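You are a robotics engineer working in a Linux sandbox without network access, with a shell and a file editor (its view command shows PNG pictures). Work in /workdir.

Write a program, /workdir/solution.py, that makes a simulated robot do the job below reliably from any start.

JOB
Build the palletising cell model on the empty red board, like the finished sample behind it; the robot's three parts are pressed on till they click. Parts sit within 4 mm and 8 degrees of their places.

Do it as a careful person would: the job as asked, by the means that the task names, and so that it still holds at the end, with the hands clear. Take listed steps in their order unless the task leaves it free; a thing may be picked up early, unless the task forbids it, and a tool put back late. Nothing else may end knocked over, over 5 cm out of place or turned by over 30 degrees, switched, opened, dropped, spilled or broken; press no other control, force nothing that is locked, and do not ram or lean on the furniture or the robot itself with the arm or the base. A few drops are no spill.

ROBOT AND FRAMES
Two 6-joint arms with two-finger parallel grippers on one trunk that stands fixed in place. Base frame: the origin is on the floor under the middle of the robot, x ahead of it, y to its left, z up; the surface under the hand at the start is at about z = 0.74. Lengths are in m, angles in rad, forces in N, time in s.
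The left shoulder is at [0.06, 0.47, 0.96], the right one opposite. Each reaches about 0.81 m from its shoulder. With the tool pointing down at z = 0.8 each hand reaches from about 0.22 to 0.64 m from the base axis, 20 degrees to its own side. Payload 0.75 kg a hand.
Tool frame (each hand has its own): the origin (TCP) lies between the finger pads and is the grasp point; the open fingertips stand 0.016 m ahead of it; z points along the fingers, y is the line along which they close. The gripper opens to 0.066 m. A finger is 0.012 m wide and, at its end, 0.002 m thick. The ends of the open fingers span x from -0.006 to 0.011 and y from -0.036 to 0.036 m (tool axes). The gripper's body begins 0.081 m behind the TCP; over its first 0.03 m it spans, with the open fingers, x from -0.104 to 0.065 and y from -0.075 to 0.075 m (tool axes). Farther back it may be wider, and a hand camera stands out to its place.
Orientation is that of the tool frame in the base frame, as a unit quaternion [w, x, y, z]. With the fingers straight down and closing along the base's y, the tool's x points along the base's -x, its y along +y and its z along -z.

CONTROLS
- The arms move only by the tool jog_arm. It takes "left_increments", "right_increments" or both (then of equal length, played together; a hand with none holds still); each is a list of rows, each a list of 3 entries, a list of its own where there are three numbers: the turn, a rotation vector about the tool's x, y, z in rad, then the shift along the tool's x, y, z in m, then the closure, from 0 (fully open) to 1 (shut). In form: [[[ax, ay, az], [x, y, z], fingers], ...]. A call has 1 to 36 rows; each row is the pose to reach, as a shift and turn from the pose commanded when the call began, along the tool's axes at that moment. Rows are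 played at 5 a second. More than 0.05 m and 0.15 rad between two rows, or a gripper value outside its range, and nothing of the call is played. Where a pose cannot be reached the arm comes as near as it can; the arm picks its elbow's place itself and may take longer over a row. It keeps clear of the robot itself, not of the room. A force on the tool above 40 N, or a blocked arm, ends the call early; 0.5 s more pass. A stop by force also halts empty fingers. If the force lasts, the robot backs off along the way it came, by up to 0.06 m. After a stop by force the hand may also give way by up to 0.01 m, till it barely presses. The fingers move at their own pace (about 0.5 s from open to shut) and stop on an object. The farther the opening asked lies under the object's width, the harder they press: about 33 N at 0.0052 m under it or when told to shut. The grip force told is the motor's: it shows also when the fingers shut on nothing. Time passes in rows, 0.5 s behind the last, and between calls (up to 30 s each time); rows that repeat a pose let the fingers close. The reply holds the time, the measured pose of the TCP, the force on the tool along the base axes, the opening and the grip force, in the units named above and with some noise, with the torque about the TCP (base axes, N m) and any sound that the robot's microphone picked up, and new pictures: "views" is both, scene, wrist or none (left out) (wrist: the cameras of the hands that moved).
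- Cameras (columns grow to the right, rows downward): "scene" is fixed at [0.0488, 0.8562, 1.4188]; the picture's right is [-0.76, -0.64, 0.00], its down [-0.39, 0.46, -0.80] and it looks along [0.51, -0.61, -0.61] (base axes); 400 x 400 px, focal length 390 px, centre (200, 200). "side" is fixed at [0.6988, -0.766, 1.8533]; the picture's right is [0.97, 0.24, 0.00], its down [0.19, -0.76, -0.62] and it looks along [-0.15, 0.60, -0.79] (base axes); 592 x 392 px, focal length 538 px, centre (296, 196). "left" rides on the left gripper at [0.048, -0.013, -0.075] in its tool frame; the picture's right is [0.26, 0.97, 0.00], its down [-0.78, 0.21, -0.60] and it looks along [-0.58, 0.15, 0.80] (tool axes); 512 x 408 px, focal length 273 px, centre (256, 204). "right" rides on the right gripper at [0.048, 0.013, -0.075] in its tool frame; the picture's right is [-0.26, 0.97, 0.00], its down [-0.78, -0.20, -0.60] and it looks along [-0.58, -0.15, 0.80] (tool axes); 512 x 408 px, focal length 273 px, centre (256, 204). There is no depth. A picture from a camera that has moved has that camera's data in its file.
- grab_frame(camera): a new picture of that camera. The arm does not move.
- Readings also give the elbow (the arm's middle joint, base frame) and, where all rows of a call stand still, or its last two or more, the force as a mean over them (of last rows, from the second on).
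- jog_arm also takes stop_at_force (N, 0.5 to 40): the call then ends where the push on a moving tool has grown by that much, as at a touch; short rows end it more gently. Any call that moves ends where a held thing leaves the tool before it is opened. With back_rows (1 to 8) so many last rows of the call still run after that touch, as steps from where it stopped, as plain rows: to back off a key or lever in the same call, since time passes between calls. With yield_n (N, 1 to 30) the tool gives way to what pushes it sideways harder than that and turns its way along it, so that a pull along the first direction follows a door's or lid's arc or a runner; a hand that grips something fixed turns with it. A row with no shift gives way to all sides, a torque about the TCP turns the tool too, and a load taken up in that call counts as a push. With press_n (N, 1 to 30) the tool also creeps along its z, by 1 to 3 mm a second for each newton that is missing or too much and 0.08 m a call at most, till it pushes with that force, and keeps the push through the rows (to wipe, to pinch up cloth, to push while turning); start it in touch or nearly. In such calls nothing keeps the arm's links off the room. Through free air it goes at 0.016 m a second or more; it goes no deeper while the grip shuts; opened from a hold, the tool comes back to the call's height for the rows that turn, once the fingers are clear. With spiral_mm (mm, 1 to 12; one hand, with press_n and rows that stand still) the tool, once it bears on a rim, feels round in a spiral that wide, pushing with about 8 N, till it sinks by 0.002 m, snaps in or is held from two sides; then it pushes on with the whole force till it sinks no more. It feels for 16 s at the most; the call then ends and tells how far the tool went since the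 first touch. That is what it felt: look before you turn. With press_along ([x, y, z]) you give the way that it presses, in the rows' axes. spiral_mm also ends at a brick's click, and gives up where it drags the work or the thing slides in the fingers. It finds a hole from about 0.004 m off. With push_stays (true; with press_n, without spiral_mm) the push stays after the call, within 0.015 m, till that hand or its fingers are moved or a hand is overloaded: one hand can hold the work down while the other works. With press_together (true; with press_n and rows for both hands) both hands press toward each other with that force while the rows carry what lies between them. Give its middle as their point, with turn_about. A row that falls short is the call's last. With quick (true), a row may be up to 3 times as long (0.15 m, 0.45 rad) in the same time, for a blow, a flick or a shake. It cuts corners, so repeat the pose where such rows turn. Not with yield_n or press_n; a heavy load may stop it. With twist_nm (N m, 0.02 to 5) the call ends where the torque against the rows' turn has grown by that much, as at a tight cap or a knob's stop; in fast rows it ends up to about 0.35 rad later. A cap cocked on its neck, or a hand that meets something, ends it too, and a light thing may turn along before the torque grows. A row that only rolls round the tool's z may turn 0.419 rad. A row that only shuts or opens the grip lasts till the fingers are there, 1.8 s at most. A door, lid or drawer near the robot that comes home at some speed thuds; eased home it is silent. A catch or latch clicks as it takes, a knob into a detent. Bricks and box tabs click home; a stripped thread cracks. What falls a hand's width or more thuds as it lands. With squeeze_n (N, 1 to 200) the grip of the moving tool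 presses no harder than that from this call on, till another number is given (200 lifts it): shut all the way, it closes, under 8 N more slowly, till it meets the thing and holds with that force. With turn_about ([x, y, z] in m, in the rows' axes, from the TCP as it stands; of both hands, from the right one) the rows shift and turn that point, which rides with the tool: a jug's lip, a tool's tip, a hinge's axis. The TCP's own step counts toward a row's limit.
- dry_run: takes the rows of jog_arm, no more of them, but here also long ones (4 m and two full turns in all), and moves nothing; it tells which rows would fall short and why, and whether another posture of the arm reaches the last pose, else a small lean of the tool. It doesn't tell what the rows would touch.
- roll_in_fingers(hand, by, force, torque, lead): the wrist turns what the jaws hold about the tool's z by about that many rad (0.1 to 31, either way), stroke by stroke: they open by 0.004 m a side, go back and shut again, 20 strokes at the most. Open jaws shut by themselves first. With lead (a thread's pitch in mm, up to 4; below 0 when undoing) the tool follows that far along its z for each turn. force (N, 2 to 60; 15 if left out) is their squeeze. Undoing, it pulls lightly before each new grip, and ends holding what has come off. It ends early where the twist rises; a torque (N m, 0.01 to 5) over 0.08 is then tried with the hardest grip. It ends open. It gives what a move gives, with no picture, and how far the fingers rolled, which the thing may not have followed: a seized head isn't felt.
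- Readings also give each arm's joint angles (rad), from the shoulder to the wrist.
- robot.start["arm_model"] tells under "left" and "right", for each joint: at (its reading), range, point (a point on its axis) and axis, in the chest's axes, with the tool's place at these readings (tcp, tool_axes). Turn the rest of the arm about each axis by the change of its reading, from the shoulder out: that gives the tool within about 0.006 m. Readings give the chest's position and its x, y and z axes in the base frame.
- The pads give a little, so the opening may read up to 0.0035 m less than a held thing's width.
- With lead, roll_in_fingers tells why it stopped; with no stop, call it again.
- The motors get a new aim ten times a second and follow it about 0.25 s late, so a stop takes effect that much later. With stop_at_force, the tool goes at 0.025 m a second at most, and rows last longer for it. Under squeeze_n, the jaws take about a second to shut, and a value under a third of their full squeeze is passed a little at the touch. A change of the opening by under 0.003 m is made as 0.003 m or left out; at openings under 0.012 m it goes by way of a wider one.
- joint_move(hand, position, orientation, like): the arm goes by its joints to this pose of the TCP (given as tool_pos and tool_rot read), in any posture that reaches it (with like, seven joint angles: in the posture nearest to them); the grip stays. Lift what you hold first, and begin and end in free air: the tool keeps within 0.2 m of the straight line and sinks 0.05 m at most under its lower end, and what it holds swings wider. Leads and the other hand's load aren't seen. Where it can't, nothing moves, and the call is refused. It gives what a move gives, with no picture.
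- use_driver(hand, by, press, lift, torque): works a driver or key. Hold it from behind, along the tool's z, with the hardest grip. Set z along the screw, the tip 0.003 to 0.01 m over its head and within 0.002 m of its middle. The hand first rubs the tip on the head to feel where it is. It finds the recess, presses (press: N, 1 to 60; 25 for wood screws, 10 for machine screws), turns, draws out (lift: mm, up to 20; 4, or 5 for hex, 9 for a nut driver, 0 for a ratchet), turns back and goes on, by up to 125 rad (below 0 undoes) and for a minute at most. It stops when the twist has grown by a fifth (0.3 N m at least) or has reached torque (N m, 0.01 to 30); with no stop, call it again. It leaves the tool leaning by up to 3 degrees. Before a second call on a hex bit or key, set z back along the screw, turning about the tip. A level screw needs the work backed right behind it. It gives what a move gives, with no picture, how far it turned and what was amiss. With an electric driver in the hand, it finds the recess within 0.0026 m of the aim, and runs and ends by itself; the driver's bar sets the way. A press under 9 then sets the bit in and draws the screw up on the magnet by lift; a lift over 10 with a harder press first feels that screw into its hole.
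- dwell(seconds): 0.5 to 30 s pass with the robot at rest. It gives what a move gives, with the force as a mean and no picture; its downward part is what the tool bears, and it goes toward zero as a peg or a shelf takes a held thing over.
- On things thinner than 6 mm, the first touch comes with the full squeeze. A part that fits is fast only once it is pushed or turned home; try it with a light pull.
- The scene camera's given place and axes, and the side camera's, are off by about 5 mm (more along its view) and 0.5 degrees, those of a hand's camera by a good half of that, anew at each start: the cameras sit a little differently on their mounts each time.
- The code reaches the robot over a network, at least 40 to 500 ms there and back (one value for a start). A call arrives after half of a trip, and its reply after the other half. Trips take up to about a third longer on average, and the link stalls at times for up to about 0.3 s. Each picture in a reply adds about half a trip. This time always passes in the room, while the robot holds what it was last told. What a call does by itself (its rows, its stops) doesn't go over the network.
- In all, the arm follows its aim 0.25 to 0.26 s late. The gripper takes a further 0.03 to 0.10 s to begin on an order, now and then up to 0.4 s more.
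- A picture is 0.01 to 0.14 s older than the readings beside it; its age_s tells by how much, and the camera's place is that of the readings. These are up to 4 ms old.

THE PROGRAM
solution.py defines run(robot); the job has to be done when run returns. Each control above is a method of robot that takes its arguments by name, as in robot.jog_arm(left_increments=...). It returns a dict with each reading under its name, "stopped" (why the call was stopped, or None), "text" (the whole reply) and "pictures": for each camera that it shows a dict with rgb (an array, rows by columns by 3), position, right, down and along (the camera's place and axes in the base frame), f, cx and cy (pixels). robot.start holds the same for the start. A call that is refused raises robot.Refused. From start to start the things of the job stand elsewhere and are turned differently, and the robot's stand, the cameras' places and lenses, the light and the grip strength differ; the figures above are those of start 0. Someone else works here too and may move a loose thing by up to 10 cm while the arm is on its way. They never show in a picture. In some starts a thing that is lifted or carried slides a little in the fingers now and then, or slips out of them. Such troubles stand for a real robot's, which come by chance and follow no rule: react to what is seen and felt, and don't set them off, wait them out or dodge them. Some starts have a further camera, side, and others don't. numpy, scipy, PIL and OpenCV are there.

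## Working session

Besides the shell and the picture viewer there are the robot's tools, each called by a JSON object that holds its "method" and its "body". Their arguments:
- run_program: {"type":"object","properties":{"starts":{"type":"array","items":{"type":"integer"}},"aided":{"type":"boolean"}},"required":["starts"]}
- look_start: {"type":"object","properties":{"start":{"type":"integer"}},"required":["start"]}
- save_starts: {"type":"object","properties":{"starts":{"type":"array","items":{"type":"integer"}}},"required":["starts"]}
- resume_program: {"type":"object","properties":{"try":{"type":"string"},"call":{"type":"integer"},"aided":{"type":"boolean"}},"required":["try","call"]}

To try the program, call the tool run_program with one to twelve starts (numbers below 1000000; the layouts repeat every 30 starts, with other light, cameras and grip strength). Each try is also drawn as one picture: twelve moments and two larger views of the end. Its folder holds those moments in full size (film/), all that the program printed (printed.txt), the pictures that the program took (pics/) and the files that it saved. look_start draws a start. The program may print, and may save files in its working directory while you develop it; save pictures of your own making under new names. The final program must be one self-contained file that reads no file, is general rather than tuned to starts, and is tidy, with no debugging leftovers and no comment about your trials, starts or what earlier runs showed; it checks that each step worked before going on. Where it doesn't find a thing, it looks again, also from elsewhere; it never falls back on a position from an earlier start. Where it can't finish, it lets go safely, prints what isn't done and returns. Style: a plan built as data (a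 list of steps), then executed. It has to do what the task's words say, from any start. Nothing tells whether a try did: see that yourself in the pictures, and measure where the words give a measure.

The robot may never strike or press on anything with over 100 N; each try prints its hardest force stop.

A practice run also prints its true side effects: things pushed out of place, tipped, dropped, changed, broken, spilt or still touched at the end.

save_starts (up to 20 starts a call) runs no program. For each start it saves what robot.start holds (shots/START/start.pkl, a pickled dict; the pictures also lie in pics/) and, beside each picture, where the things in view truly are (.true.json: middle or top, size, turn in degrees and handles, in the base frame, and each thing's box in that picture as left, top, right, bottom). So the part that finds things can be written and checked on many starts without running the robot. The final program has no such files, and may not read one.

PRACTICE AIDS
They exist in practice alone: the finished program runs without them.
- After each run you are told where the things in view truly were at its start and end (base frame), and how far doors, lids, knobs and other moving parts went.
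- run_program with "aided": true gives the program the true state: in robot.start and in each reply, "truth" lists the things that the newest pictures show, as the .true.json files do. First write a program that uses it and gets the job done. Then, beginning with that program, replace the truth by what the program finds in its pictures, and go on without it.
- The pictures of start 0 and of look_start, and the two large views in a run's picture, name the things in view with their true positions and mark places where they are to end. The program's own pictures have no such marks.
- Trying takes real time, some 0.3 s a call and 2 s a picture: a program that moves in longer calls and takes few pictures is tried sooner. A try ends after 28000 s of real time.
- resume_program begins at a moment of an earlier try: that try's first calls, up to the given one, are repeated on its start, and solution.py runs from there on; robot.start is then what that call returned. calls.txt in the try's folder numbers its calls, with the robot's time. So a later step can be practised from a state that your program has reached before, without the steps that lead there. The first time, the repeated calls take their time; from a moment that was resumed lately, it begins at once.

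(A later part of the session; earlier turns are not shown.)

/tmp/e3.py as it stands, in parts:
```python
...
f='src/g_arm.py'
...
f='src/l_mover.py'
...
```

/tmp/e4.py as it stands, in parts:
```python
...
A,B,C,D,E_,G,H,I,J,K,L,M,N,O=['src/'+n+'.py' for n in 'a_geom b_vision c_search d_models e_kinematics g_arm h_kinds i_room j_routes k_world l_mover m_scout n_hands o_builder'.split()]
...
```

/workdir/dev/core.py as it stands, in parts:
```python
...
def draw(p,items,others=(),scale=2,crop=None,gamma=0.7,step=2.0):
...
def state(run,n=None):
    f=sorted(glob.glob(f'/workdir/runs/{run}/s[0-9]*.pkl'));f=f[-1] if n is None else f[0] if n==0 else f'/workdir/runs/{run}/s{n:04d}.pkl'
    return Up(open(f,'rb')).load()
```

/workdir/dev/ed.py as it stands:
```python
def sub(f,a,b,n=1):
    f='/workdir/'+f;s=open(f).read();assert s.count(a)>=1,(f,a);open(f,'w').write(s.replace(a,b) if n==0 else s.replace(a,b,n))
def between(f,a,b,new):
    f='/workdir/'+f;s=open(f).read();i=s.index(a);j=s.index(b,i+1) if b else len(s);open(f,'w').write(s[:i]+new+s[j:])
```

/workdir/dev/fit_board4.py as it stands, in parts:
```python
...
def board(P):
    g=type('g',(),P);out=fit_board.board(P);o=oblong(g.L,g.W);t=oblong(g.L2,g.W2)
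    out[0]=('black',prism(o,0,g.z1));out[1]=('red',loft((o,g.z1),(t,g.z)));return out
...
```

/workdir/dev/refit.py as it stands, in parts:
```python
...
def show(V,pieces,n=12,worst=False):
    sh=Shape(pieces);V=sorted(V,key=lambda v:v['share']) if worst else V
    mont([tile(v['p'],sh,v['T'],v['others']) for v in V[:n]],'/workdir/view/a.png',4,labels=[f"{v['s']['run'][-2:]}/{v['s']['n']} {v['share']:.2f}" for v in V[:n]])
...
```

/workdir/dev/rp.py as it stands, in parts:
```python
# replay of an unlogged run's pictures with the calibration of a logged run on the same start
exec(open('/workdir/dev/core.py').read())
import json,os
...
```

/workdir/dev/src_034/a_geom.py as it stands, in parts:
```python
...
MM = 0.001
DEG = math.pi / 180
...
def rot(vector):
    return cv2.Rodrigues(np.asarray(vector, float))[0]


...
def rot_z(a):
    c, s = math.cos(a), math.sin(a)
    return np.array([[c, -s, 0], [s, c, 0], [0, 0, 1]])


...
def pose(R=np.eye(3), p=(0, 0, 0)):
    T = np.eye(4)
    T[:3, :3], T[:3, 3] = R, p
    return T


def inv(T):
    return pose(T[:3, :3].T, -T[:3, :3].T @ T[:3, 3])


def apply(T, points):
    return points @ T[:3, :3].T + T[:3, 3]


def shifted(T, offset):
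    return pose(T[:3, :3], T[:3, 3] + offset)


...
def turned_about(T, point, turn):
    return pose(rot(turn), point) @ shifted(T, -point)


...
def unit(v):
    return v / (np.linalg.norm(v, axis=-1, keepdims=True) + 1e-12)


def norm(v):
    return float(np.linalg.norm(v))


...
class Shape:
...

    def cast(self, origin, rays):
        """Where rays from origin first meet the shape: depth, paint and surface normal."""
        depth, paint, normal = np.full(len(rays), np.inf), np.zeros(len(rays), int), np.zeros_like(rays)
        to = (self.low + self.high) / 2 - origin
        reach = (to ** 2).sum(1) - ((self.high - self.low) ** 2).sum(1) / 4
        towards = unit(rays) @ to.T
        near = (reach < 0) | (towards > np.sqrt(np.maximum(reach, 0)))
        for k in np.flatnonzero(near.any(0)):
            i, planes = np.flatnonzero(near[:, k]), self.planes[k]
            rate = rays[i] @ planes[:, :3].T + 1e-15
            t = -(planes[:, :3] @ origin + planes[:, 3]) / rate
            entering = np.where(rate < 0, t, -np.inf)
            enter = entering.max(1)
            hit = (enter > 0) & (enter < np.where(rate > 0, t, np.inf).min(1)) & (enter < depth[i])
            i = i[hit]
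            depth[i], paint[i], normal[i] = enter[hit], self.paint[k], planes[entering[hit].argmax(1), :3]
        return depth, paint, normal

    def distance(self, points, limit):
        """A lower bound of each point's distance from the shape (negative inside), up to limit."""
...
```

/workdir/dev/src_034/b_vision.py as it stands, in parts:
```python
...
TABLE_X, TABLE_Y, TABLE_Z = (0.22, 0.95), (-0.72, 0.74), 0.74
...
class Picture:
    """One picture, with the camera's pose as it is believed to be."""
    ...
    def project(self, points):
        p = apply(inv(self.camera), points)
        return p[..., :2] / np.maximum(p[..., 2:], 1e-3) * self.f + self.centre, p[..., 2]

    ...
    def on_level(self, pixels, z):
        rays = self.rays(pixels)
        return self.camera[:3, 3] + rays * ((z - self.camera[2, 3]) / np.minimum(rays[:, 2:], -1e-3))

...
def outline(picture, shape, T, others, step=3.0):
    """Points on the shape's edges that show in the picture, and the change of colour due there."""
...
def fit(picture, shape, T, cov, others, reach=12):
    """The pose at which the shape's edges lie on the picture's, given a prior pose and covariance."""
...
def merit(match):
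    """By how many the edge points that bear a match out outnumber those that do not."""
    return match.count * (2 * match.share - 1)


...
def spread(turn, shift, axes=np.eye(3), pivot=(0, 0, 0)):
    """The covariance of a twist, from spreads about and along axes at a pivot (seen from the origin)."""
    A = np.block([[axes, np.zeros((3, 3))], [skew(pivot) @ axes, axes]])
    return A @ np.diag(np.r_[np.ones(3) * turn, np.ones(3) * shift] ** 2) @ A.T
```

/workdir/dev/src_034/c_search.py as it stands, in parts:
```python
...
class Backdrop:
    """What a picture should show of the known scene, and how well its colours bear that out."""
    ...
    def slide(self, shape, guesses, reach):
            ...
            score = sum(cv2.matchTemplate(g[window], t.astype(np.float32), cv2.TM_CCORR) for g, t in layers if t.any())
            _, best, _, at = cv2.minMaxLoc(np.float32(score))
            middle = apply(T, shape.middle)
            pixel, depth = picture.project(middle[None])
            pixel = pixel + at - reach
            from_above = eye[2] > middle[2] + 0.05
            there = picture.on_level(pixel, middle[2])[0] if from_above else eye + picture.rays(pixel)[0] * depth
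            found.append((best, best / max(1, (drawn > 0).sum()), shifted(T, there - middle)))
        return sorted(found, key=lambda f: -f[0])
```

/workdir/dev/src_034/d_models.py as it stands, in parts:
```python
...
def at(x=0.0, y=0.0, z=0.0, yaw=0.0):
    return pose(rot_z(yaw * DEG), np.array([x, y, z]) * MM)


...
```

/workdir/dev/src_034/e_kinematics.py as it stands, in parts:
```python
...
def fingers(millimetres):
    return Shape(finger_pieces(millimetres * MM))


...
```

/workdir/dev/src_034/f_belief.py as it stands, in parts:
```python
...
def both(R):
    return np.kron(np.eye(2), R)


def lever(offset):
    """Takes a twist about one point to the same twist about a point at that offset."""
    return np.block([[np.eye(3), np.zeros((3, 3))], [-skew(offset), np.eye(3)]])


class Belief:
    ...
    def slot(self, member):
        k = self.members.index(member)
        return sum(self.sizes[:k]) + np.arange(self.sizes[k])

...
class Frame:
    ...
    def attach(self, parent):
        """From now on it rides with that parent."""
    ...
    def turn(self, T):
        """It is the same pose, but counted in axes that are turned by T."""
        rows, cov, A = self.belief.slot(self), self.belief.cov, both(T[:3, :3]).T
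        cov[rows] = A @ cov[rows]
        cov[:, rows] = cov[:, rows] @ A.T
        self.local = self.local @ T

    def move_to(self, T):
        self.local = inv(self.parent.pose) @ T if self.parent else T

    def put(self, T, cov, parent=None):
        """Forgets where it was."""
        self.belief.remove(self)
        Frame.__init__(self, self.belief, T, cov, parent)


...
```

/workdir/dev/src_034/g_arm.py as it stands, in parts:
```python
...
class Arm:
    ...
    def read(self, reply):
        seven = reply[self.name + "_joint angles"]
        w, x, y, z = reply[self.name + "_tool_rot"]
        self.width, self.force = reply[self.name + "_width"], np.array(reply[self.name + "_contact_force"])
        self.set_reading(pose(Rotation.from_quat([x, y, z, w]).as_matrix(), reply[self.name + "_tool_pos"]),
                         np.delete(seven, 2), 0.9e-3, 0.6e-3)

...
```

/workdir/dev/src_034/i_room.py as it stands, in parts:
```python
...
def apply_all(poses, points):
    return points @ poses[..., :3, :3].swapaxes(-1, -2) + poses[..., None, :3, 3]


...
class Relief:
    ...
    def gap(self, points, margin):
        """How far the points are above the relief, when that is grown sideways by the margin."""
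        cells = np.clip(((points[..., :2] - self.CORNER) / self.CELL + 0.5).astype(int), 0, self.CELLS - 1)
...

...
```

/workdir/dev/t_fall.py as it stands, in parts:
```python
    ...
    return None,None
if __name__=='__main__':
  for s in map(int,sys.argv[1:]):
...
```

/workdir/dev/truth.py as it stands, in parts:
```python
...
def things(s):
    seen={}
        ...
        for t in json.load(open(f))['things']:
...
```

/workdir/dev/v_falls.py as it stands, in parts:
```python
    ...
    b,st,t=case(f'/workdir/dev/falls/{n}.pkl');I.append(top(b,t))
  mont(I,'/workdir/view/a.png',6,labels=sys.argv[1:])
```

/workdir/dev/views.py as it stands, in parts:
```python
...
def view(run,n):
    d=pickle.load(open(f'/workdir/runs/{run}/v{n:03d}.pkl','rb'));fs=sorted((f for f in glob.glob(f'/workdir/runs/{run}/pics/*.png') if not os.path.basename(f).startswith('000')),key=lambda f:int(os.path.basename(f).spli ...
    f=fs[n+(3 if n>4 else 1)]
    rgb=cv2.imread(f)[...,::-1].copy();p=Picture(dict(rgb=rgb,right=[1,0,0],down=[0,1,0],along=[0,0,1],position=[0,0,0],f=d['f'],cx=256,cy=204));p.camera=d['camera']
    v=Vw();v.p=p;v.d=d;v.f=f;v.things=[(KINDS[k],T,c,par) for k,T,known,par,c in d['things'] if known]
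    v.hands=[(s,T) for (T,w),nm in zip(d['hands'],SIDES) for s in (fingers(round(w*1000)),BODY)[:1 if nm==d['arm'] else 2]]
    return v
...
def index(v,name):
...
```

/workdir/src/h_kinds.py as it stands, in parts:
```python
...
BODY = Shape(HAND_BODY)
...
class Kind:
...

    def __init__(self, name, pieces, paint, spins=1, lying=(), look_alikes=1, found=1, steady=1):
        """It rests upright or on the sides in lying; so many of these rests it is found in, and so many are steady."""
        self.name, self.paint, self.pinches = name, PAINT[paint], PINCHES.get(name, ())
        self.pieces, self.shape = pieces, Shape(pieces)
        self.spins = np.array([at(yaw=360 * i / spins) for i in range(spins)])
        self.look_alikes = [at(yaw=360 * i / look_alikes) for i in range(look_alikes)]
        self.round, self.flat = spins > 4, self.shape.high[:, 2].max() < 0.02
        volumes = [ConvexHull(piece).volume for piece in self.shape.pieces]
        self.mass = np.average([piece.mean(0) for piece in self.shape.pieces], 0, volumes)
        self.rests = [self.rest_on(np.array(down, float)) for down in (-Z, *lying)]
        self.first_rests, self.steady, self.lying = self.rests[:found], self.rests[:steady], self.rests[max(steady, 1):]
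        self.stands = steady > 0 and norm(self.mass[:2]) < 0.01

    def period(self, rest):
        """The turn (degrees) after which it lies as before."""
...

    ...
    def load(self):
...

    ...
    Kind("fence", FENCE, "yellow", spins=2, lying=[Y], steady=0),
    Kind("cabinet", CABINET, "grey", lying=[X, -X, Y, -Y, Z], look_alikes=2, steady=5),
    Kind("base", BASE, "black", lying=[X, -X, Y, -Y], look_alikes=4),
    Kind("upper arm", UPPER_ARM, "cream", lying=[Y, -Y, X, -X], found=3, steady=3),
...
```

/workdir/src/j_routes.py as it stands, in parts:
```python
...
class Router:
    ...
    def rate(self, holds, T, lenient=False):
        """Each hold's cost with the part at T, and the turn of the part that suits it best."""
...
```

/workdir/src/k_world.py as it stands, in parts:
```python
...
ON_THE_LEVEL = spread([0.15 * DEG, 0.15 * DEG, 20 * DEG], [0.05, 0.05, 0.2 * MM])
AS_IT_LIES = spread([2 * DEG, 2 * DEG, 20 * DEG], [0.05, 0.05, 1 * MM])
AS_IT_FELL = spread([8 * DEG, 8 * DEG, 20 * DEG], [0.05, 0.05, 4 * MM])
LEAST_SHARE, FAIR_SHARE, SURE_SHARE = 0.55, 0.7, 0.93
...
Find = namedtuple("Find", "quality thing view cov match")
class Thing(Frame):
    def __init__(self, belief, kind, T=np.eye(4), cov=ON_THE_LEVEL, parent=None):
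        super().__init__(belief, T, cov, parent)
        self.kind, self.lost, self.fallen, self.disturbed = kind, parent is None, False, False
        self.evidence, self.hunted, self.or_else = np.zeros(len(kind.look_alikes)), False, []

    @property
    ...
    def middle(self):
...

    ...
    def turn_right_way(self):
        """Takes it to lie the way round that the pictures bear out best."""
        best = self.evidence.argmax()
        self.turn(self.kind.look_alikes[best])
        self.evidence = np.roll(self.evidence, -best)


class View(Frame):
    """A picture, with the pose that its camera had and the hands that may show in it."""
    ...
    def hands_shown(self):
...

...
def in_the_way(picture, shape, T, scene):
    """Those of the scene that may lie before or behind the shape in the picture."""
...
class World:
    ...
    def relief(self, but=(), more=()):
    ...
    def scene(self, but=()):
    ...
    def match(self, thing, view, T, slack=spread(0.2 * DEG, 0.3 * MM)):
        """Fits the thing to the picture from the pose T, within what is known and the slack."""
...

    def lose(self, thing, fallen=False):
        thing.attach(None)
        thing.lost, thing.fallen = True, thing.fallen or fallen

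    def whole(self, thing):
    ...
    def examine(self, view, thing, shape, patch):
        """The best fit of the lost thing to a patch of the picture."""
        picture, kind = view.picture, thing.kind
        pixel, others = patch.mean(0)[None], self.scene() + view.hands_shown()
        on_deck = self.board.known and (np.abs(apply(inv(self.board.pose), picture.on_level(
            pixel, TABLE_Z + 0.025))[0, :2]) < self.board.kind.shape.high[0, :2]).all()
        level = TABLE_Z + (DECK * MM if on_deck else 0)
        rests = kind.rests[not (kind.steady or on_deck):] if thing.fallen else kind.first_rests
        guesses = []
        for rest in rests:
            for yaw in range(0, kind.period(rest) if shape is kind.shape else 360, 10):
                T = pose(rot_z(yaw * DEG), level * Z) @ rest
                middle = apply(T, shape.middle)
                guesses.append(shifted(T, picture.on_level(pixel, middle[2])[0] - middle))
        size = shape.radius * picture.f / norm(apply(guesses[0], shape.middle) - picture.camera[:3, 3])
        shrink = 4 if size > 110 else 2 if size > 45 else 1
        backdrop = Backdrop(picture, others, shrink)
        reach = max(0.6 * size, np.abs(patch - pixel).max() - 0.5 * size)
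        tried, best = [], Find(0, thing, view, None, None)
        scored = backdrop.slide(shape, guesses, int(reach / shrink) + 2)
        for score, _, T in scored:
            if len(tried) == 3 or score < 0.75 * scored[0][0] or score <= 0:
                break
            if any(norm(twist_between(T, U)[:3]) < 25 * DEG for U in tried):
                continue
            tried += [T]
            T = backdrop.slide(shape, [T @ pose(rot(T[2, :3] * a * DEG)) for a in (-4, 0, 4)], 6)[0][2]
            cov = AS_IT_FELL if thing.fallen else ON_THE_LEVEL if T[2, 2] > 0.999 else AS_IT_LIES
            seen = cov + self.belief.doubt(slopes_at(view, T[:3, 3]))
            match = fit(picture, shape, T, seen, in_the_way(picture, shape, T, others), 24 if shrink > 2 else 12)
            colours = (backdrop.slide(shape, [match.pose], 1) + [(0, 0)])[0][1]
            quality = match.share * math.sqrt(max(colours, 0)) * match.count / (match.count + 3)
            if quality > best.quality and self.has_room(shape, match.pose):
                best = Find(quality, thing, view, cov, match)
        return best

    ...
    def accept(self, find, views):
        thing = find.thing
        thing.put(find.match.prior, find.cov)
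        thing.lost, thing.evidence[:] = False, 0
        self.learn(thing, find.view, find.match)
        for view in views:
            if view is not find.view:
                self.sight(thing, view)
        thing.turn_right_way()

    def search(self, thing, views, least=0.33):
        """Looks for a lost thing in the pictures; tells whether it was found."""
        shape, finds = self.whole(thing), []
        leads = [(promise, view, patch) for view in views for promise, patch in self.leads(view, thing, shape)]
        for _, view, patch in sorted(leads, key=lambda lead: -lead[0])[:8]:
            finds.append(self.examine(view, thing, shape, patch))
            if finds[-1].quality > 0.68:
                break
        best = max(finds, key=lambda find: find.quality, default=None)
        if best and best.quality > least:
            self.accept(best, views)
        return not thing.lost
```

```bash
cd /workdir && cp -r src dev/src_036pre && sed -n 1,149p src/a_geom.py | grep -n "^def \|^class \|^[A-Z_, ]* = \|^import\|^from" ; sed -n '/^PAINTS/,/^PAINT =/p' src/a_geom.py; for r in 035_start174 031_start143 033_start172; do ls runs/$r/s*.pkl; grep -n "hunt\|search\|! " runs/$r/log.txt | sed -n '15,40p'; done; df -h /workdir | tail -1
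```

```text
6:import contextlib
7:import copy
8:import functools
9:import itertools
10:import math
11:from collections import Counter, namedtuple
13:import cv2
14:import numpy as np
15:from scipy.linalg import block_diag
16:from scipy.spatial import ConvexHull
17:from scipy.spatial.transform import Rotation
19:MM = 0.001
20:DEG = math.pi / 180
21:X, Y, Z = np.eye(3)
24:class Trouble(Exception):
28:class Stuck(Exception):
34:def rot(vector):
38:def rot_y(a):
43:def rot_z(a):
48:def rotvec(R):
52:def pose(R=np.eye(3), p=(0, 0, 0)):
53:    T = np.eye(4)
58:def inv(T):
62:def apply(T, points):
66:def shifted(T, offset):
70:def nudged(T, twist):
75:def turned_about(T, point, turn):
79:def twist_between(A, B):
83:def blend(A, B, t):
87:def unit(v):
91:def norm(v):
95:def skew(v):
99:def turn_onto(a, b):
110:PAINTS = {
126:PAINT = {name: i for i, name in enumerate(PAINTS)}
129:def ring(r, n=24):
134:def oblong(x, y, key=0.0):
141:def grown(outline, by):
148:def loft(*levels):
PAINTS = {
    "unknown": ((0, 0, 0), (0, 0, 0), 0),
    "finger": ((0, 0, 0), (0, 0, 0), 0),
    "table": ((0.05, 0, 0), (-0.7, 0, -0.03), 1),
    "red": ((-0.08, 0.65, -0.33), (-0.8, 0.58, -0.33), 2),
    "slate": ((-0.25, -0.21, -0.36), (-0.85, -0.19, -0.35), 1.2),
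    "black": ((-0.7, -0.2, -0.34), (-1.6, -0.13, -0.29), 1.4),
    "cream": ((0.5, -0.16, -0.17), (-0.3, -0.11, -0.15), 1),
    "grey": ((0.48, -0.19, -0.24), (-0.35, -0.14, -0.19), 1),
    "cheese": ((0.34, -0.01, 0.06), (-0.35, 0.12, 0.3), 1.2),
    "yellow": ((0.1, -0.01, 0.72), (-0.85, 0.03, 0.85), 2.5),
    "white": ((0.55, -0.18, -0.3), (-0.2, -0.16, -0.27), 1),
    "green": ((0, -0.75, 0.35), (-0.5, -0.7, 0.3), 3),
    "amber": ((0.1, 0.17, 0.7), (-0.4, 0.25, 0.8), 2),
    "steel": ((0.4, -0.2, -0.33), (-0.5, -0.19, -0.33), 1.2),
}
PAINT = {name: i for i, name in enumerate(PAINTS)}
runs/035_start174/s0026.pkl
runs/035_start174/s0515.pkl
runs/035_start174/s0614.pkl
runs/035_start174/s0693.pkl
runs/035_start174/s0697.pkl
runs/035_start174/s0701.pkl
runs/035_start174/s0703.pkl
runs/035_start174/s0774.pkl
runs/035_start174/s0934.pkl
21:[26 62s c20 w61] > hunt
419:[515 1250s c109 w930] ! pick Trouble('there is nothing between the fingers')
421:[516 1252s c109 w931]  > hunt
425:[522 1260s c110 w936]   search cabinet True [0.86] cabinet@[475.6 572.6 783.4] 107
506:[614 1487s c128 w1089] ! pick Trouble('there is nothing between the fingers')
508:[615 1489s c128 w1090]  > hunt
513:[621 1497s c129 w1096]   search fence False [0.13]  126
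516:[623 1505s c130 w1101]   search fence True [0.49, 0.22] fence@[ 535.4 -238.2  752.9] 127
525:[629 1516s c134 w1110]   search fence rack False [0.08, 0.15, 0.15]  128
568:[693 1663s c146 w1230]   search fence True [0.39] fence@[ 570.1 -320.2  754.9] 139
570:[693 1663s c146 w1230] ! pick Trouble('the fence does not lie as it seemed to')
580:[695 1670s c147 w1235]   search fence False [0.18]  140
586:[697 1677s c148 w1242]  ! confirm Trouble('the fence does not lie as it seemed to')
587:[697 1677s c148 w1242] ! pick Trouble('the fence does not lie as it seemed to')
597:[699 1681s c150 w1246]   search fence False [0.2]  142
604:[701 1685s c151 w1252]    search fence True [0.35] fence@[ 628.1 -401.8  746.6] 143
606:[701 1685s c151 w1252]  ! confirm Trouble('the fence does not lie as it seemed to')
607:[701 1685s c151 w1252] ! pick Trouble('the fence does not lie as it seemed to')
617:[703 1690s c152 w1256]   search fence True [0.55] fence@[ 590.4 -438.8  753.1] 144
619:[703 1690s c152 w1256] ! pick Trouble('the fence does not lie as it seemed to')
667:[774 1875s c162 w1390] ! hand_over Trouble('there is nothing between the fingers')
669:[775 1877s c163 w1391]  > hunt
674:[782 1890s c164 w1400]   search upper arm True [0.73] upper arm@[ 471.1 -354.5  752.3] 159
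runs/031_start143/s0024.pkl
runs/031_start143/s0314.pkl
runs/031_start143/s0817.pkl
runs/031_start143/s0826.pkl
runs/031_start143/s0830.pkl
runs/031_start143/s1002.pkl
runs/031_start143/s1097.pkl
runs/031_start143/s1110.pkl
runs/031_start143/s1125.pkl
runs/031_start143/s1151.pkl
runs/031_start143/s1257.pkl
runs/031_start143/s1263.pkl
runs/031_start143/s1274.pkl
runs/031_start143/s1333.pkl
runs/031_start143/s1338.pkl
runs/031_start143/s1343.pkl
runs/031_start143/s1348.pkl
runs/031_start143/s1353.pkl
runs/031_start143/s1507.pkl
20:[24 55s c25 w151] > hunt
260:[314 738s c90 w631] ! pick Trouble('there is nothing between the fingers')
262:[315 740s c90 w631]  > hunt
267:[321 749s c91 w636]   search pallet True [0.86] pallet@[ 474.6 -190.5  746.8] 73
653:[817 1929s c195 w1544] ! put Trouble('there is nothing between the fingers')
662:[826 1957s c198 w1560]   search upper arm True [0.39, 0.08] upper arm@[461.5   9.  773.6] 170
664:[826 1957s c198 w1560] ! pick Trouble('the upper arm does not lie as it seemed to')
672:[830 1979s c200 w1571]   search upper arm True [0.66] upper arm@[457.   14.5 794.8] 171
674:[830 1979s c200 w1571] ! pick Trouble('the upper arm does not lie as it seemed to')
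803:[991 2367s c236 w1852] > hunt
814:[1002 2397s c238 w1872] ! pick Trouble('stopped in row 18 (right hand): the arm was blocked; the commanded pose is now the measured one')
902:[1097 2582s c245 w2126] ! put Trouble("something is in the fingers' way")
917:[1107 2610s c246 w2146]   search wheel False [0.28, 0, 0]  211
924:[1110 2614s c247 w2150]    search wheel True [0.76] wheel@[458.6 -44.6 779.1] 212
926:[1110 2614s c247 w2150]  ! confirm Trouble('the wheel does not lie as it seemed to')
927:[1110 2614s c247 w2150] ! pick Trouble('the wheel does not lie as it seemed to')
943:[1125 2655s c249 w2176] ! pick Trouble('stopped in row 6 (right hand): the force on the tool passed its limit at 40 N (the readings are from after the stop); the commanded pose is now the measured one')
970:[1151 2715s c251 w2214] ! hand_over Trouble('there is nothing between the fingers')
972:[1152 2717s c251 w2215]  > hunt
976:[1157 2725s c252 w2221]   search wheel False [0.31]  218
979:[1162 2736s c252 w2229]   search wheel False [0.11]  219
981:[1164 2739s c253 w2231]   search wheel False [0.02]  220
983:[1166 2744s c253 w2235]   search wheel False [0]  221
986:[1168 2748s c254 w2239]   search wheel False [0.3]  222
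989:[1170 2752s c254 w2241]   search wheel False []  223
992:[1172 2755s c255 w2244]   search wheel False []  224
runs/033_start172/s0024.pkl
runs/033_start172/s0316.pkl
runs/033_start172/s0808.pkl
runs/033_start172/s1068.pkl
22:[24 55s c18 w108] > hunt
118:[138 315s c35 w307]   search cabinet False [0.23, 0, 0.01]  31
263:[316 713s c68 w623]   search pallet True [0.67] pallet@[ 291.3 -224.7  748. ] 68
265:[316 713s c68 w623] ! pick Trouble('the pallet does not lie as it seemed to')
677:[808 1908s c163 w1582] ! hand_over Trouble('there is nothing between the fingers')
679:[809 1910s c163 w1583]  > hunt
682:[813 1915s c164 w1586]   search forearm False []  166
685:[815 1923s c165 w1593]   search forearm False [0, 0]  167
688:[817 1929s c168 w1599]   search forearm False [0.18, 0.1, 0.11]  168
690:[821 1942s c169 w1605]   search forearm False []  169
693:[823 1946s c169 w1608]   search forearm False []  170
694:[827 1958s c170 w1614]   search forearm False []  171
697:[832 1964s c172 w1620]   search forearm False [0.08, 0]  172
698:[835 1976s c172 w1626]   search forearm False []  173
700:[837 1981s c172 w1629]   search forearm False []  174
701:[839 1988s c172 w1633]   search forearm False []  175
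703:[843 1997s c175 w1641]   search forearm False [0.07, 0, 0]  176
705:[845 2004s c177 w1647]   search forearm False [0, 0]  177
707:[847 2010s c178 w1651]   search forearm False [0]  178
710:[849 2016s c179 w1655]   search forearm False [0]  179
713:[851 2020s c181 w1663]   search forearm False [0.09, 0]  180
714:[853 2030s c181 w1668]   search forearm False []  181
717:[856 2036s c181 w1671]   search forearm False []  182
719:[858 2040s c182 w1674]   search forearm False [0]  183
721:[860 2048s c184 w1680]   search forearm False [0.1]  184
757:[871 2087s c188 w1703] > hunt
/dev/vda        252G   12G   70G  15% /
```

```bash
cd /workdir && cat > /tmp/e1.py <<'EOF'
exec(open('/workdir/dev/ed.py').read())
sub('a_geom','''    def cast(self, origin, rays):
        """Where rays''','''    def specks(self, count):
        """About so many bits of the outer surface: their places, their normals (as long as their area) and paints."""
        hulls = [ConvexHull(corners) for corners in self.pieces]
        faces = np.vstack([hull.points[hull.simplices] for hull in hulls])
        areas = np.linalg.norm(np.cross(faces[:, 1] - faces[:, 0], faces[:, 2] - faces[:, 0]), axis=1) / 2
        i = np.searchsorted(np.cumsum(areas), (np.arange(count) + 0.5) / count * areas.sum())
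        points = np.einsum("ij,ijk->ik", np.random.default_rng(0).dirichlet([1, 1, 1], count), faces[i])
        normals = np.vstack([hull.equations[:, :3] for hull in hulls])[i]
        paints = np.repeat(self.paint, [len(hull.simplices) for hull in hulls])[i]
        outer = self.distance(points + 0.5 * MM * normals, 0.01) > 0
        return points[outer], normals[outer] * areas.sum() / count, paints[outer]

    def cast(self, origin, rays):
        """Where rays''')
sub('c_search','''        return sorted(found, key=lambda f: -f[0])
''','''        return sorted(found, key=lambda f: -f[0])

    @functools.cached_property
    def layers(self):
        """For each pixel the depth of the scene, and how much better each paint would account for it."""
        depth = self.picture.cast(np.indices(self.picture.size).T.reshape(-1, 2), self.scene)[0]
        gains = (self.like - self.usual) * ~self.covered * np.where(self.past_edge, 0.4, 1)
        return np.pad(depth.reshape(self.paints.shape), 1), np.pad(np.float32(gains), ((0, 0), (1, 1), (1, 1)))

    def gain(self, points, normals, paints):
        """The area of the picture, as seen at the thing, that these bits of surface would account for better."""
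        (behind, gains), (pixels, depth) = self.layers, self.picture.project(points)
        u, v = np.moveaxis(np.clip(pixels + 1.5, 0, self.picture.size + 1).astype(int), -1, 0)
        facing = np.maximum((unit(self.picture.camera[:3, 3] - points) * normals).sum(-1), 0)
        return (facing * (depth < behind[v, u] + 0.004) * gains[paints, v, u]).sum(-1)


def roam(poses, shape, rate):
    """Lets the poses wander uphill in ever smaller steps, leaving the poorer ones behind; the best come first."""
    random = np.random.default_rng(0)
    for size in np.geomspace(1, 0.12, 7):
        scores = rate(poses)
        for _ in range(int(5 / size ** 0.8)):
            trials, middles = poses.copy(), apply_all(poses, shape.middle[None])[:, 0]
            steps = random.normal(size=(2, len(poses), 3)) * random.random((2, len(poses), 1)) * size
            trials[:, :3, :3] = Rotation.from_rotvec(0.5 * steps[0]).as_matrix() @ poses[:, :3, :3]
            trials[:, :3, 3] = middles + 0.02 * steps[1] - trials[:, :3, :3] @ shape.middle
            rated = rate(trials)
            poses, scores = np.where((rated > scores)[:, None, None], trials, poses), np.maximum(rated, scores)
        poses = poses[np.argsort(-scores)[:len(poses) // 2 + 10]]
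    return poses
''')
EOF
cat dev/ed.py; python /tmp/e1.py
```

```text
def sub(f,a,b,n=1):
    f='/workdir/'+f;s=open(f).read();assert s.count(a)>=1,(f,a);open(f,'w').write(s.replace(a,b) if n==0 else s.replace(a,b,n))
def between(f,a,b,new):
    f='/workdir/'+f;s=open(f).read();i=s.index(a);j=s.index(b,i+1) if b else len(s);open(f,'w').write(s[:i]+new+s[j:])Traceback (most recent call last):
  File "/tmp/e1.py", line 2, in <module>
    sub('a_geom','''    def cast(self, origin, rays):
    ~~~^^^^^^^^^^^^^^^^^^^^^^^^^^^^^^^^^^^^^^^^^^^^^^
            """Where rays''','''    def specks(self, count):
            ^^^^^^^^^^^^^^^^^^^^^^^^^^^^^^^^^^^^^^^^^^^^^^^^
    ...<11 lines>...
        def cast(self, origin, rays):
        ^^^^^^^^^^^^^^^^^^^^^^^^^^^^^
            """Where rays''')
            ^^^^^^^^^^^^^^^^^
  File "<string>", line 2, in sub
FileNotFoundError: [Errno 2] No such file or directory: '/workdir/a_geom'
```

```bash
cd /workdir && sed -i "s/sub('a_geom'/sub('src\/a_geom.py'/; s/sub('c_search'/sub('src\/c_search.py'/" /tmp/e1.py && python /tmp/e1.py && cat > /tmp/e2.py <<'EOF'
exec(open('/workdir/dev/ed.py').read())
K='src/k_world.py'
# look-alikes as a group, with flips
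sub('src/h_kinds.py','''    def __init__(self, name, pieces, paint, spins=1, lying=(), look_alikes=1, found=1, steady=1):''',
'''    def __init__(self, name, pieces, paint, spins=1, lying=(), look_alikes=(1, 1), found=1, steady=1):''')
sub('src/h_kinds.py','''        self.look_alikes = [at(yaw=360 * i / look_alikes) for i in range(look_alikes)]
''','''        self.flips = [turned_about(np.eye(4), self.shape.middle, math.pi * axis) for axis in (0 * X, X, Y, Z)]
        self.look_alikes = np.array([flip @ at(yaw=360 * i / look_alikes[0])
                                     for flip in self.flips[:look_alikes[1]] for i in range(look_alikes[0])])
''')
sub('src/h_kinds.py','look_alikes=2,','look_alikes=(2, 2),')
sub('src/h_kinds.py','look_alikes=4)','look_alikes=(4, 1))')
sub('src/f_belief.py','''        """It is the same pose, but counted in axes that are turned by T."""
        rows, cov, A = self.belief.slot(self), self.belief.cov, both(T[:3, :3]).T
''','''        """It is the same pose, but counted in the axes T."""
        rows, cov, A = self.belief.slot(self), self.belief.cov, both(T[:3, :3]).T @ lever(T[:3, 3])
''')
sub(K,'''        best = self.evidence.argmax()
        self.turn(self.kind.look_alikes[best])
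        self.evidence = np.roll(self.evidence, -best)
''','''        ways = self.kind.look_alikes
        best = ways[self.evidence.argmax()]
        self.turn(best)
        self.evidence = self.evidence[[np.abs(ways - best @ way).sum((1, 2)).argmin() for way in ways]]
''')
sub(K,'''        self.evidence, self.hunted, self.or_else = np.zeros(len(kind.look_alikes)), False, []
''','''        self.evidence, self.or_else = np.zeros(len(kind.look_alikes)), []
        self.hunted = self.inspected = False
''')
sub(K,'''    def lose(self, thing, fallen=False):
        thing.attach(None)
        thing.lost, thing.fallen = True, thing.fallen or fallen
''','''    def lose(self, thing):
        thing.attach(None)
        thing.lost, thing.fallen = True, bool(thing.kind.pinches)
''')
between(K,'''        on_deck = self.board.known and''','''                middle = apply(T, shape.middle)
                guesses''','''        guesses = []
        for rest in kind.first_rests:
            for yaw in range(0, kind.period(rest) if shape is kind.shape else 360, 10):
                T = pose(rot_z(yaw * DEG), TABLE_Z * Z) @ rest
''')
sub(K,'cov = AS_IT_FELL if thing.fallen else ON_THE_LEVEL','cov = ON_THE_LEVEL')
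sub(K,'''        thing.lost, thing.evidence[:] = False, 0
''','''        thing.lost = thing.inspected = False
        thing.evidence = np.minimum(thing.kind.look_alikes[:, 2, 2], 0) * (10 if thing.fallen else 1000)
''')
between(K,'''        return not thing.lost
''',None,'''        return not thing.lost

    def landings(self, thing, views, relief, count=1200):
        """Poses at random in which a fallen thing may have come down: below where it was, or at a promising patch."""
        shape, random = thing.kind.shape, np.random.default_rng(0)
        leads = [(promise, view.picture.on_level(patch, TABLE_Z + 0.02))
                 for view in views for promise, patch in self.leads(view, thing, shape)]
        patches = [thing.middle[None]] + [places for _, places in sorted(leads, key=lambda lead: -lead[0])[:5]]
        poses = []
        for _ in range(count):
            places, rest = (options[random.integers(len(options))] for options in (patches, thing.kind.rests))
            turns = (rot_z(random.uniform(0, 360) * DEG) @ rest[:3, :3], rot(random.normal(size=3) * 9),
                     rot(random.normal(size=3) * 0.1) @ thing.pose[:3, :3])
            R = turns[random.choice(3, p=(0.45, 0.4, 0.15))]
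            T = pose(R, (places.mean(0) + random.choice(places)) / 2 - R @ shape.middle)
            poses.append(shifted(T, -np.quantile(relief.gap(apply(T, thing.kind.load), 0), 0.03) * Z))
        return np.array(poses)

    def trace(self, thing, views):
        """The pose, however it lies, at which a fallen thing best accounts for all these pictures."""
        shape, relief, (specks, normals, paints) = thing.kind.shape, self.relief(), thing.kind.shape.specks(400)
        backdrops = [Backdrop(view.picture, self.scene() + view.hands_shown(), 2) for view in views]

        def rate(poses):
            points, turned = apply_all(poses, specks), normals @ poses[:, :3, :3].swapaxes(1, 2)
            gain = np.mean([backdrop.gain(points, turned, paints) for backdrop in backdrops], 0)
            sunk, afloat = (relief.gap(points, 0) < -0.003).mean(1), relief.gap(points, 0.003).min(1) - 0.003
            return gain / (np.linalg.norm(normals, axis=1).sum() / 4) - 2 * sunk - 20 * np.maximum(afloat, 0)

        tried, finds = [], []
        for T in roam(self.landings(thing, views, relief), shape, rate):
            if len(tried) < 5 and all(shape.distance(apply(inv(U) @ T, specks), 0.01).max() > 0.004 for U in tried):
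                tried.append(T)
        for T in (T @ flip for T in tried for flip in thing.kind.flips):
            matches, cov = [], spread(5 * DEG, 3 * MM, pivot=T[:3, :3] @ shape.middle)
            for backdrop in backdrops * 2:
                picture = views[backdrops.index(backdrop)].picture
                matches.append(fit(picture, shape, T, cov, in_the_way(picture, shape, T, backdrop.scene), 6))
                T = matches[-1].pose
                cov = np.linalg.inv(np.linalg.inv(cov) + matches[-1].info) + spread(0.3 * DEG, 1 * MM)
            matches = matches[len(views):]
            count, colours = sum(match.count for match in matches), rate(T[None])[0]
            share = sum(match.share * match.count for match in matches) / (count + 5)
            way = np.linalg.norm(apply(T, specks) - apply(thing.pose, specks), axis=1).mean()
            finds.append((share, colours, count, way, T, matches))
        return finds
''')
EOF
python /tmp/e2.py && cat > dev/t_trace.py <<'EOF'
# t_trace.py RUN STATE kind v1 v2 ..   replays the search for a fallen thing
exec(open('/workdir/dev/core.py').read())
def logged_view(w,run,n):
    d=pickle.load(open(f'/workdir/runs/{run}/v{n:03d}.pkl','rb'));C=d['camera']
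    p=Picture(dict(rgb=cv2.imdecode(d['png'],1),right=C[:3,0],down=C[:3,1],along=C[:3,2],position=C[:3,3],f=d['f'],cx=256,cy=204))
    arm=w.arms[d['arm']=='right'];v=View(p,w.cameras[arm],w.arms);v.put(C,spread(.2*DEG,.5*MM));p.camera=C
    v.hands=[(s,inv(C)@T) for a,(T,wd) in zip(w.arms,d['hands']) for s in (fingers(round(wd/MM)),BODY)[:1 if a is arm else 2]];v.n=n;v.d=d
    return v
def setup(run,st,ns,name=None):
    b=state(run,st);w=b.world;vs=[logged_view(w,run,n) for n in ns]
    for t in w.things:t.inspected=False;t.evidence=np.zeros(len(t.kind.look_alikes))
    t=next(t for t in w.things if t.held or t.lost) if name is None else w.things[name]
    w.lose(t)
    for u,(nm,T,kn,par,_) in zip(w.things,vs[-1].d['things']):
        if u is not t and not isinstance(u.parent,Thing):u.move_to(T)
    return w,t,vs
if __name__=='__main__':
    run,st,ns=sys.argv[1],int(sys.argv[2]),[int(a) for a in sys.argv[3:]]
    w,t,vs=setup(run,st,ns);t0=time.time();F=w.trace(t,vs);print(t.kind.name,t.middle*1000,'time',time.time()-t0)
    F.sort(key=lambda f:-f[0]*max(f[1],0)**.5)
    for s,c,n,way,T,m in F[:8]:print(f'{s:.2f} col {c:.2f} n {n:.0f} way {way*1000:.0f}',apply(T,t.kind.shape.middle)*1000,T[:3,2],[round(x.share,2) for x in m])
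    cv2.imwrite('/workdir/view/a.png',np.hstack([draw(v.picture,[(t.kind.shape,m.pose)],w.scene(),crop=200) for v,m in zip(vs,F[0][5])]))
EOF
export OMP_NUM_THREADS=1 OPENBLAS_NUM_THREADS=1; python dev/t_trace.py 035_start174 614 126; python dev/t_trace.py 035_start174 614 126 127; python dev/t_trace.py 035_start174 614 126 127 128
```

```text
fence [ 562.77 -279.12  835.1 ] time 2.5621042251586914
0.88 col 0.89 n 150 way 68 [ 552.85 -285.61  795.24] [0.15 0.08 0.98] [0.91]
0.88 col 0.89 n 150 way 68 [ 552.87 -285.62  795.23] [0.15 0.08 0.98] [0.91]
0.88 col 0.88 n 148 way 68 [ 552.82 -285.59  795.23] [0.15 0.08 0.98] [0.91]
0.88 col 0.87 n 150 way 42 [ 552.85 -285.61  795.24] [0.15 0.08 0.98] [0.91]
0.88 col 0.87 n 150 way 42 [ 552.87 -285.62  795.23] [0.15 0.08 0.98] [0.91]
0.88 col 0.87 n 148 way 42 [ 552.82 -285.59  795.23] [0.15 0.08 0.98] [0.91]
0.82 col 0.87 n 164 way 60 [ 553.1  -285.58  796.42] [-0.15 -0.08 -0.99] [0.85]
0.82 col 0.87 n 164 way 60 [ 553.09 -285.58  796.45] [-0.15 -0.08 -0.99] [0.85]
fence [ 562.77 -279.12  835.1 ] time 3.589435577392578
0.90 col 0.90 n 312 way 69 [ 552.73 -285.49  794.64] [0.15 0.08 0.99] [0.91, 0.92]
0.90 col 0.90 n 312 way 69 [ 552.73 -285.49  794.64] [0.15 0.08 0.99] [0.91, 0.92]
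0.90 col 0.88 n 312 way 43 [ 552.73 -285.49  794.64] [0.15 0.08 0.99] [0.91, 0.92]
0.90 col 0.88 n 312 way 43 [ 552.73 -285.49  794.64] [0.15 0.08 0.99] [0.91, 0.92]
0.80 col 0.83 n 331 way 60 [ 552.82 -285.11  795.48] [-0.15 -0.08 -0.99] [0.85, 0.78]
0.80 col 0.83 n 331 way 60 [ 552.82 -285.09  795.47] [-0.15 -0.08 -0.99] [0.85, 0.77]
0.80 col 0.82 n 331 way 84 [ 552.82 -285.11  795.48] [-0.15 -0.08 -0.99] [0.85, 0.78]
0.80 col 0.82 n 331 way 84 [ 552.82 -285.09  795.47] [-0.15 -0.08 -0.99] [0.85, 0.77]
fence [ 562.77 -279.12  835.1 ] time 6.678764343261719
0.88 col 0.73 n 573 way 42 [ 554.4  -285.58  794.76] [0.17 0.08 0.98] [0.9, 0.92, 0.86]
0.88 col 0.73 n 573 way 42 [ 554.45 -285.59  794.72] [0.17 0.08 0.98] [0.9, 0.92, 0.86]
0.88 col 0.73 n 573 way 69 [ 554.4  -285.58  794.76] [0.17 0.08 0.98] [0.9, 0.92, 0.86]
0.88 col 0.73 n 573 way 69 [ 554.4  -285.58  794.76] [0.17 0.08 0.98] [0.9, 0.92, 0.86]
0.88 col 0.73 n 573 way 42 [ 554.44 -285.59  794.72] [0.17 0.08 0.98] [0.89, 0.92, 0.86]
0.88 col 0.73 n 573 way 42 [ 554.45 -285.58  794.77] [0.17 0.08 0.98] [0.9, 0.92, 0.86]
0.88 col 0.73 n 573 way 69 [ 554.44 -285.59  794.72] [0.17 0.08 0.98] [0.9, 0.92, 0.86]
0.88 col 0.73 n 573 way 69 [ 554.44 -285.59  794.72] [0.17 0.08 0.98] [0.89, 0.92, 0.86]
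```

```bash
cd /workdir && cat > /tmp/e3.py <<'EOF'
exec(open('/workdir/dev/ed.py').read())
K='src/k_world.py'
between(K,'''        tried, finds = [], []
''',None,'''        tried, finds = [], []
        for T in roam(self.landings(thing, views, relief), shape, rate):
            if len(tried) < 5 and all(shape.distance(apply(inv(U) @ T, specks), 0.01).max() > 0.004 for U in tried):
                tried.append(T)
        for T in (T @ flip for T in tried for flip in thing.kind.flips):
            matches = self.fit_to_all(shape, T, views)
            share = sum(match.share * match.count for match in matches) / (sum(match.count for match in matches) + 5)
            match, view = max(zip(matches, views), key=lambda pair: merit(pair[0]))
            ways = apply(match.pose, specks) - apply(thing.pose, specks)
            tumble = np.linalg.norm(ways, axis=1).mean() - norm(ways.mean(0))
            quality = share * math.sqrt(np.clip(rate(match.pose[None])[0], 0, 1)) - tumble
            finds.append(Find(quality, thing, view, AS_IT_FELL, match))
        return max(finds, key=lambda find: find.quality)

    def fit_to_all(self, shape, T, views):
        """Fits the shape to each picture in turn, twice over; gives the last match for each."""
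        matches, cov = [], spread(5 * DEG, 3 * MM, pivot=T[:3, :3] @ shape.middle)
        for view in views * 2:
            around = in_the_way(view.picture, shape, T, self.scene() + view.hands_shown())
            matches.append(fit(view.picture, shape, T, cov, around, 6))
            T = matches[-1].pose
            cov = np.linalg.inv(np.linalg.inv(cov) + matches[-1].info) + spread(0.3 * DEG, 1 * MM)
        return matches[len(views):]
''')
sub(K,'AS_IT_FELL = spread([8 * DEG, 8 * DEG, 20 * DEG], [0.05, 0.05, 4 * MM])','AS_IT_FELL = spread(4 * DEG, 0.02)')
EOF
python /tmp/e3.py; cat > /tmp/p.py <<'EOF'
s=open('/workdir/dev/t_trace.py').read()
s=s[:s.index("if __name__")]+'''def show(w,t,vs,f):
    return np.hstack([draw(v.picture,[(t.kind.shape,f.match.pose)],w.scene(),crop=170) if len(outline(v.picture,t.kind.shape,f.match.pose,w.scene()).points) else np.zeros((340,340,3),np.uint8) for v in vs]+[np.zeros((340,340,3),np.uint8)]*(3-len(vs)))
if __name__=='__main__':
    run,st=sys.argv[1],int(sys.argv[2]);rows=[]
    for a in sys.argv[3:]:
        w,t,vs=setup(run,st,[int(x) for x in a.split(',')]);t0=time.time();f=w.trace(t,vs);T=f.match.pose
        print(a,t.kind.name,'from',t.middle*1000,f'{time.time()-t0:.0f}s q {f.quality:.2f} share {f.match.share:.2f} n {f.match.count:.0f}',apply(T,t.kind.shape.middle)*1000,T[:3,2],flush=True)
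        rows.append(show(w,t,vs,f))
    cv2.imwrite('/workdir/view/a.png',np.vstack(rows[-4:]))
'''
open('/workdir/dev/t_trace.py','w').write(s)
EOF
python /tmp/p.py; export OMP_NUM_THREADS=1 OPENBLAS_NUM_THREADS=1; (python dev/t_trace.py 033_start172 808 166 167 168 169 170 171 172 173 174 175 176 177 178 179 180 181 182 183 184 > /tmp/o1 2>&1 &  python dev/t_trace.py 031_start143 1151 218 219 220 221 222 223 224 218,219 > /tmp/o2 2>&1;  python dev/t_trace.py 031_start143 817 170 171 170,171 >> /tmp/o2 2>&1; wait); cat /tmp/o1 /tmp/o2; sed -n '721,775p' runs/033_start172/log.txt | grep -n "search\|hunt\|next_pick" 
```

```text
166 forearm from [ 473.95 -289.03  897.17] 2s q -0.00 share 0.50 n 7 [ 557.13 -286.94  833.23] [-0.63  0.54 -0.55]
167 forearm from [ 473.95 -289.03  897.17] 2s q 0.14 share 0.33 n 116 [ 205.71 -491.65  756.61] [ 0.99 -0.05 -0.12]
168 forearm from [ 473.95 -289.03  897.17] 2s q 0.36 share 0.71 n 168 [ 238.4  -146.61  749.7 ] [-0.66 -0.75 -0.03]
169 forearm from [ 473.95 -289.03  897.17] 2s q 0.03 share 0.50 n 50 [ 514.2  -281.08  830.51] [-0.56 -0.75 -0.37]
170 forearm from [ 473.95 -289.03  897.17] 2s q -0.00 share 0.00 n 0 [ 370.33 -299.26  790.48] [ 0.9  -0.17  0.4 ]
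171 forearm from [ 473.95 -289.03  897.17] 2s q -0.01 share 0.00 n 0 [ 469.54 -265.95  822.98] [-0.33  0.92 -0.23]
172 forearm from [ 473.95 -289.03  897.17] 3s q 0.10 share 0.41 n 91 [ 240.11 -135.49  787.58] [0.13 0.76 0.64]
173 forearm from [ 473.95 -289.03  897.17] 1s q -0.00 share 0.00 n 0 [ 473.46 -287.56  768.27] [0.45 0.88 0.12]
174 forearm from [ 473.95 -289.03  897.17] 2s q -0.01 share 0.00 n 0 [ 479.03 -284.99  759.75] [-0.57  0.82  0.07]
175 forearm from [ 473.95 -289.03  897.17] 1s q -0.00 share 0.00 n 0 [ 473.46 -287.56  768.27] [0.45 0.88 0.12]
176 forearm from [ 473.95 -289.03  897.17] 3s q 0.19 share 0.62 n 41 [ 481.99 -290.84  818.19] [-0.85  0.41  0.34]
177 forearm from [ 473.95 -289.03  897.17] 3s q 0.17 share 0.36 n 138 [219.42  61.09 774.98] [ 0.02 -0.2  -0.98]
178 forearm from [ 473.95 -289.03  897.17] 2s q 0.03 share 0.37 n 16 [422.5  -77.22 825.49] [-0.57  0.76  0.33]
179 forearm from [ 473.95 -289.03  897.17] 2s q -0.01 share 0.00 n 0 [ 446.62 -264.6   810.8 ] [ 0.74 -0.09  0.67]
180 forearm from [ 473.95 -289.03  897.17] 2s q 0.17 share 0.59 n 25 [ 248.75 -157.66  773.21] [0.82 0.56 0.12]
181 forearm from [ 473.95 -289.03  897.17] 1s q -0.00 share 0.00 n 0 [ 473.46 -287.56  768.27] [0.45 0.88 0.12]
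182 forearm from [ 473.95 -289.03  897.17] 1s q -0.00 share 0.00 n 0 [ 473.46 -287.56  768.27] [0.45 0.88 0.12]
183 forearm from [ 473.95 -289.03  897.17] 2s q 0.12 share 0.34 n 161 [209.36 616.13 771.54] [ 0.25 -0.08 -0.96]
184 forearm from [ 473.95 -289.03  897.17] 2s q 0.08 share 0.16 n 284 [791.11 724.66 813.95] [ 0.92 -0.38 -0.09]
218 wheel from [347.37 -76.63 879.05] 3s q 0.08 share 0.36 n 28 [545.28 -45.06 772.21] [ 0.96  0.12 -0.27]
219 wheel from [347.37 -76.63 879.05] 3s q 0.14 share 0.44 n 33 [529.62 -33.05 810.86] [ 0.95 -0.13  0.27]
220 wheel from [347.37 -76.63 879.05] 2s q -0.00 share 0.00 n 0 [487.73 238.58 774.54] [-0.37  0.47 -0.8 ]
221 wheel from [347.37 -76.63 879.05] 3s q 0.10 share 0.44 n 24 [511.   -29.52 810.89] [ 0.25  0.87 -0.43]
222 wheel from [347.37 -76.63 879.05] 3s q 0.25 share 0.91 n 9 [532.38 144.59 771.45] [ 0.05 -0.04  1.  ]
223 wheel from [347.37 -76.63 879.05] 2s q -0.00 share 0.21 n 17 [409.51 -93.69 776.42] [-0.98  0.13  0.14]
224 wheel from [347.37 -76.63 879.05] 2s q -0.00 share 0.00 n 0 [347.37 -76.63 758.74] [-0.27  0.53 -0.8 ]
218,219 wheel from [347.37 -76.63 879.05] 4s q 0.05 share 0.38 n 25 [537.88 -53.02 789.03] [-1.    0.05  0.03]
Traceback (most recent call last):
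  File "/workdir/dev/t_trace.py", line 22, in <module>
    w,t,vs=setup(run,st,[int(x) for x in a.split(',')]);t0=time.time();f=w.trace(t,vs);T=f.match.pose
           ~~~~~^^^^^^^^^^^^^^^^^^^^^^^^^^^^^^^^^^^^^^^
  File "/workdir/dev/t_trace.py", line 12, in setup
    t=next(t for t in w.things if t.held or t.lost) if name is None else w.things[name]
      ~~~~^^^^^^^^^^^^^^^^^^^^^^^^^^^^^^^^^^^^^^^^^
StopIteration
1:[860 2048s c184 w1680]   search forearm False [0.1]  184
2:[860 2048s c184 w1680] > next_pick
37:[871 2087s c188 w1703] > hunt
38:[873 2091s c188 w1705]  search forearm False []  189
39:[875 2094s c189 w1709]  search forearm False [0.14]  190
42:[877 2098s c190 w1712]  search forearm False [0]  191
44:[880 2105s c191 w1716]  search forearm False []  192
47:[882 2112s c193 w1722]  search forearm False [0, 0, 0.07]  193
49:[884 2122s c194 w1727]  search forearm False []  194
50:[887 2133s c196 w1734]  search forearm False [0, 0.03, 0.04]  195
52:[889 2141s c196 w1738]  search forearm False []  196
55:[891 2145s c200 w1744]  search forearm False [0, 0, 0.32, 0]  197
```

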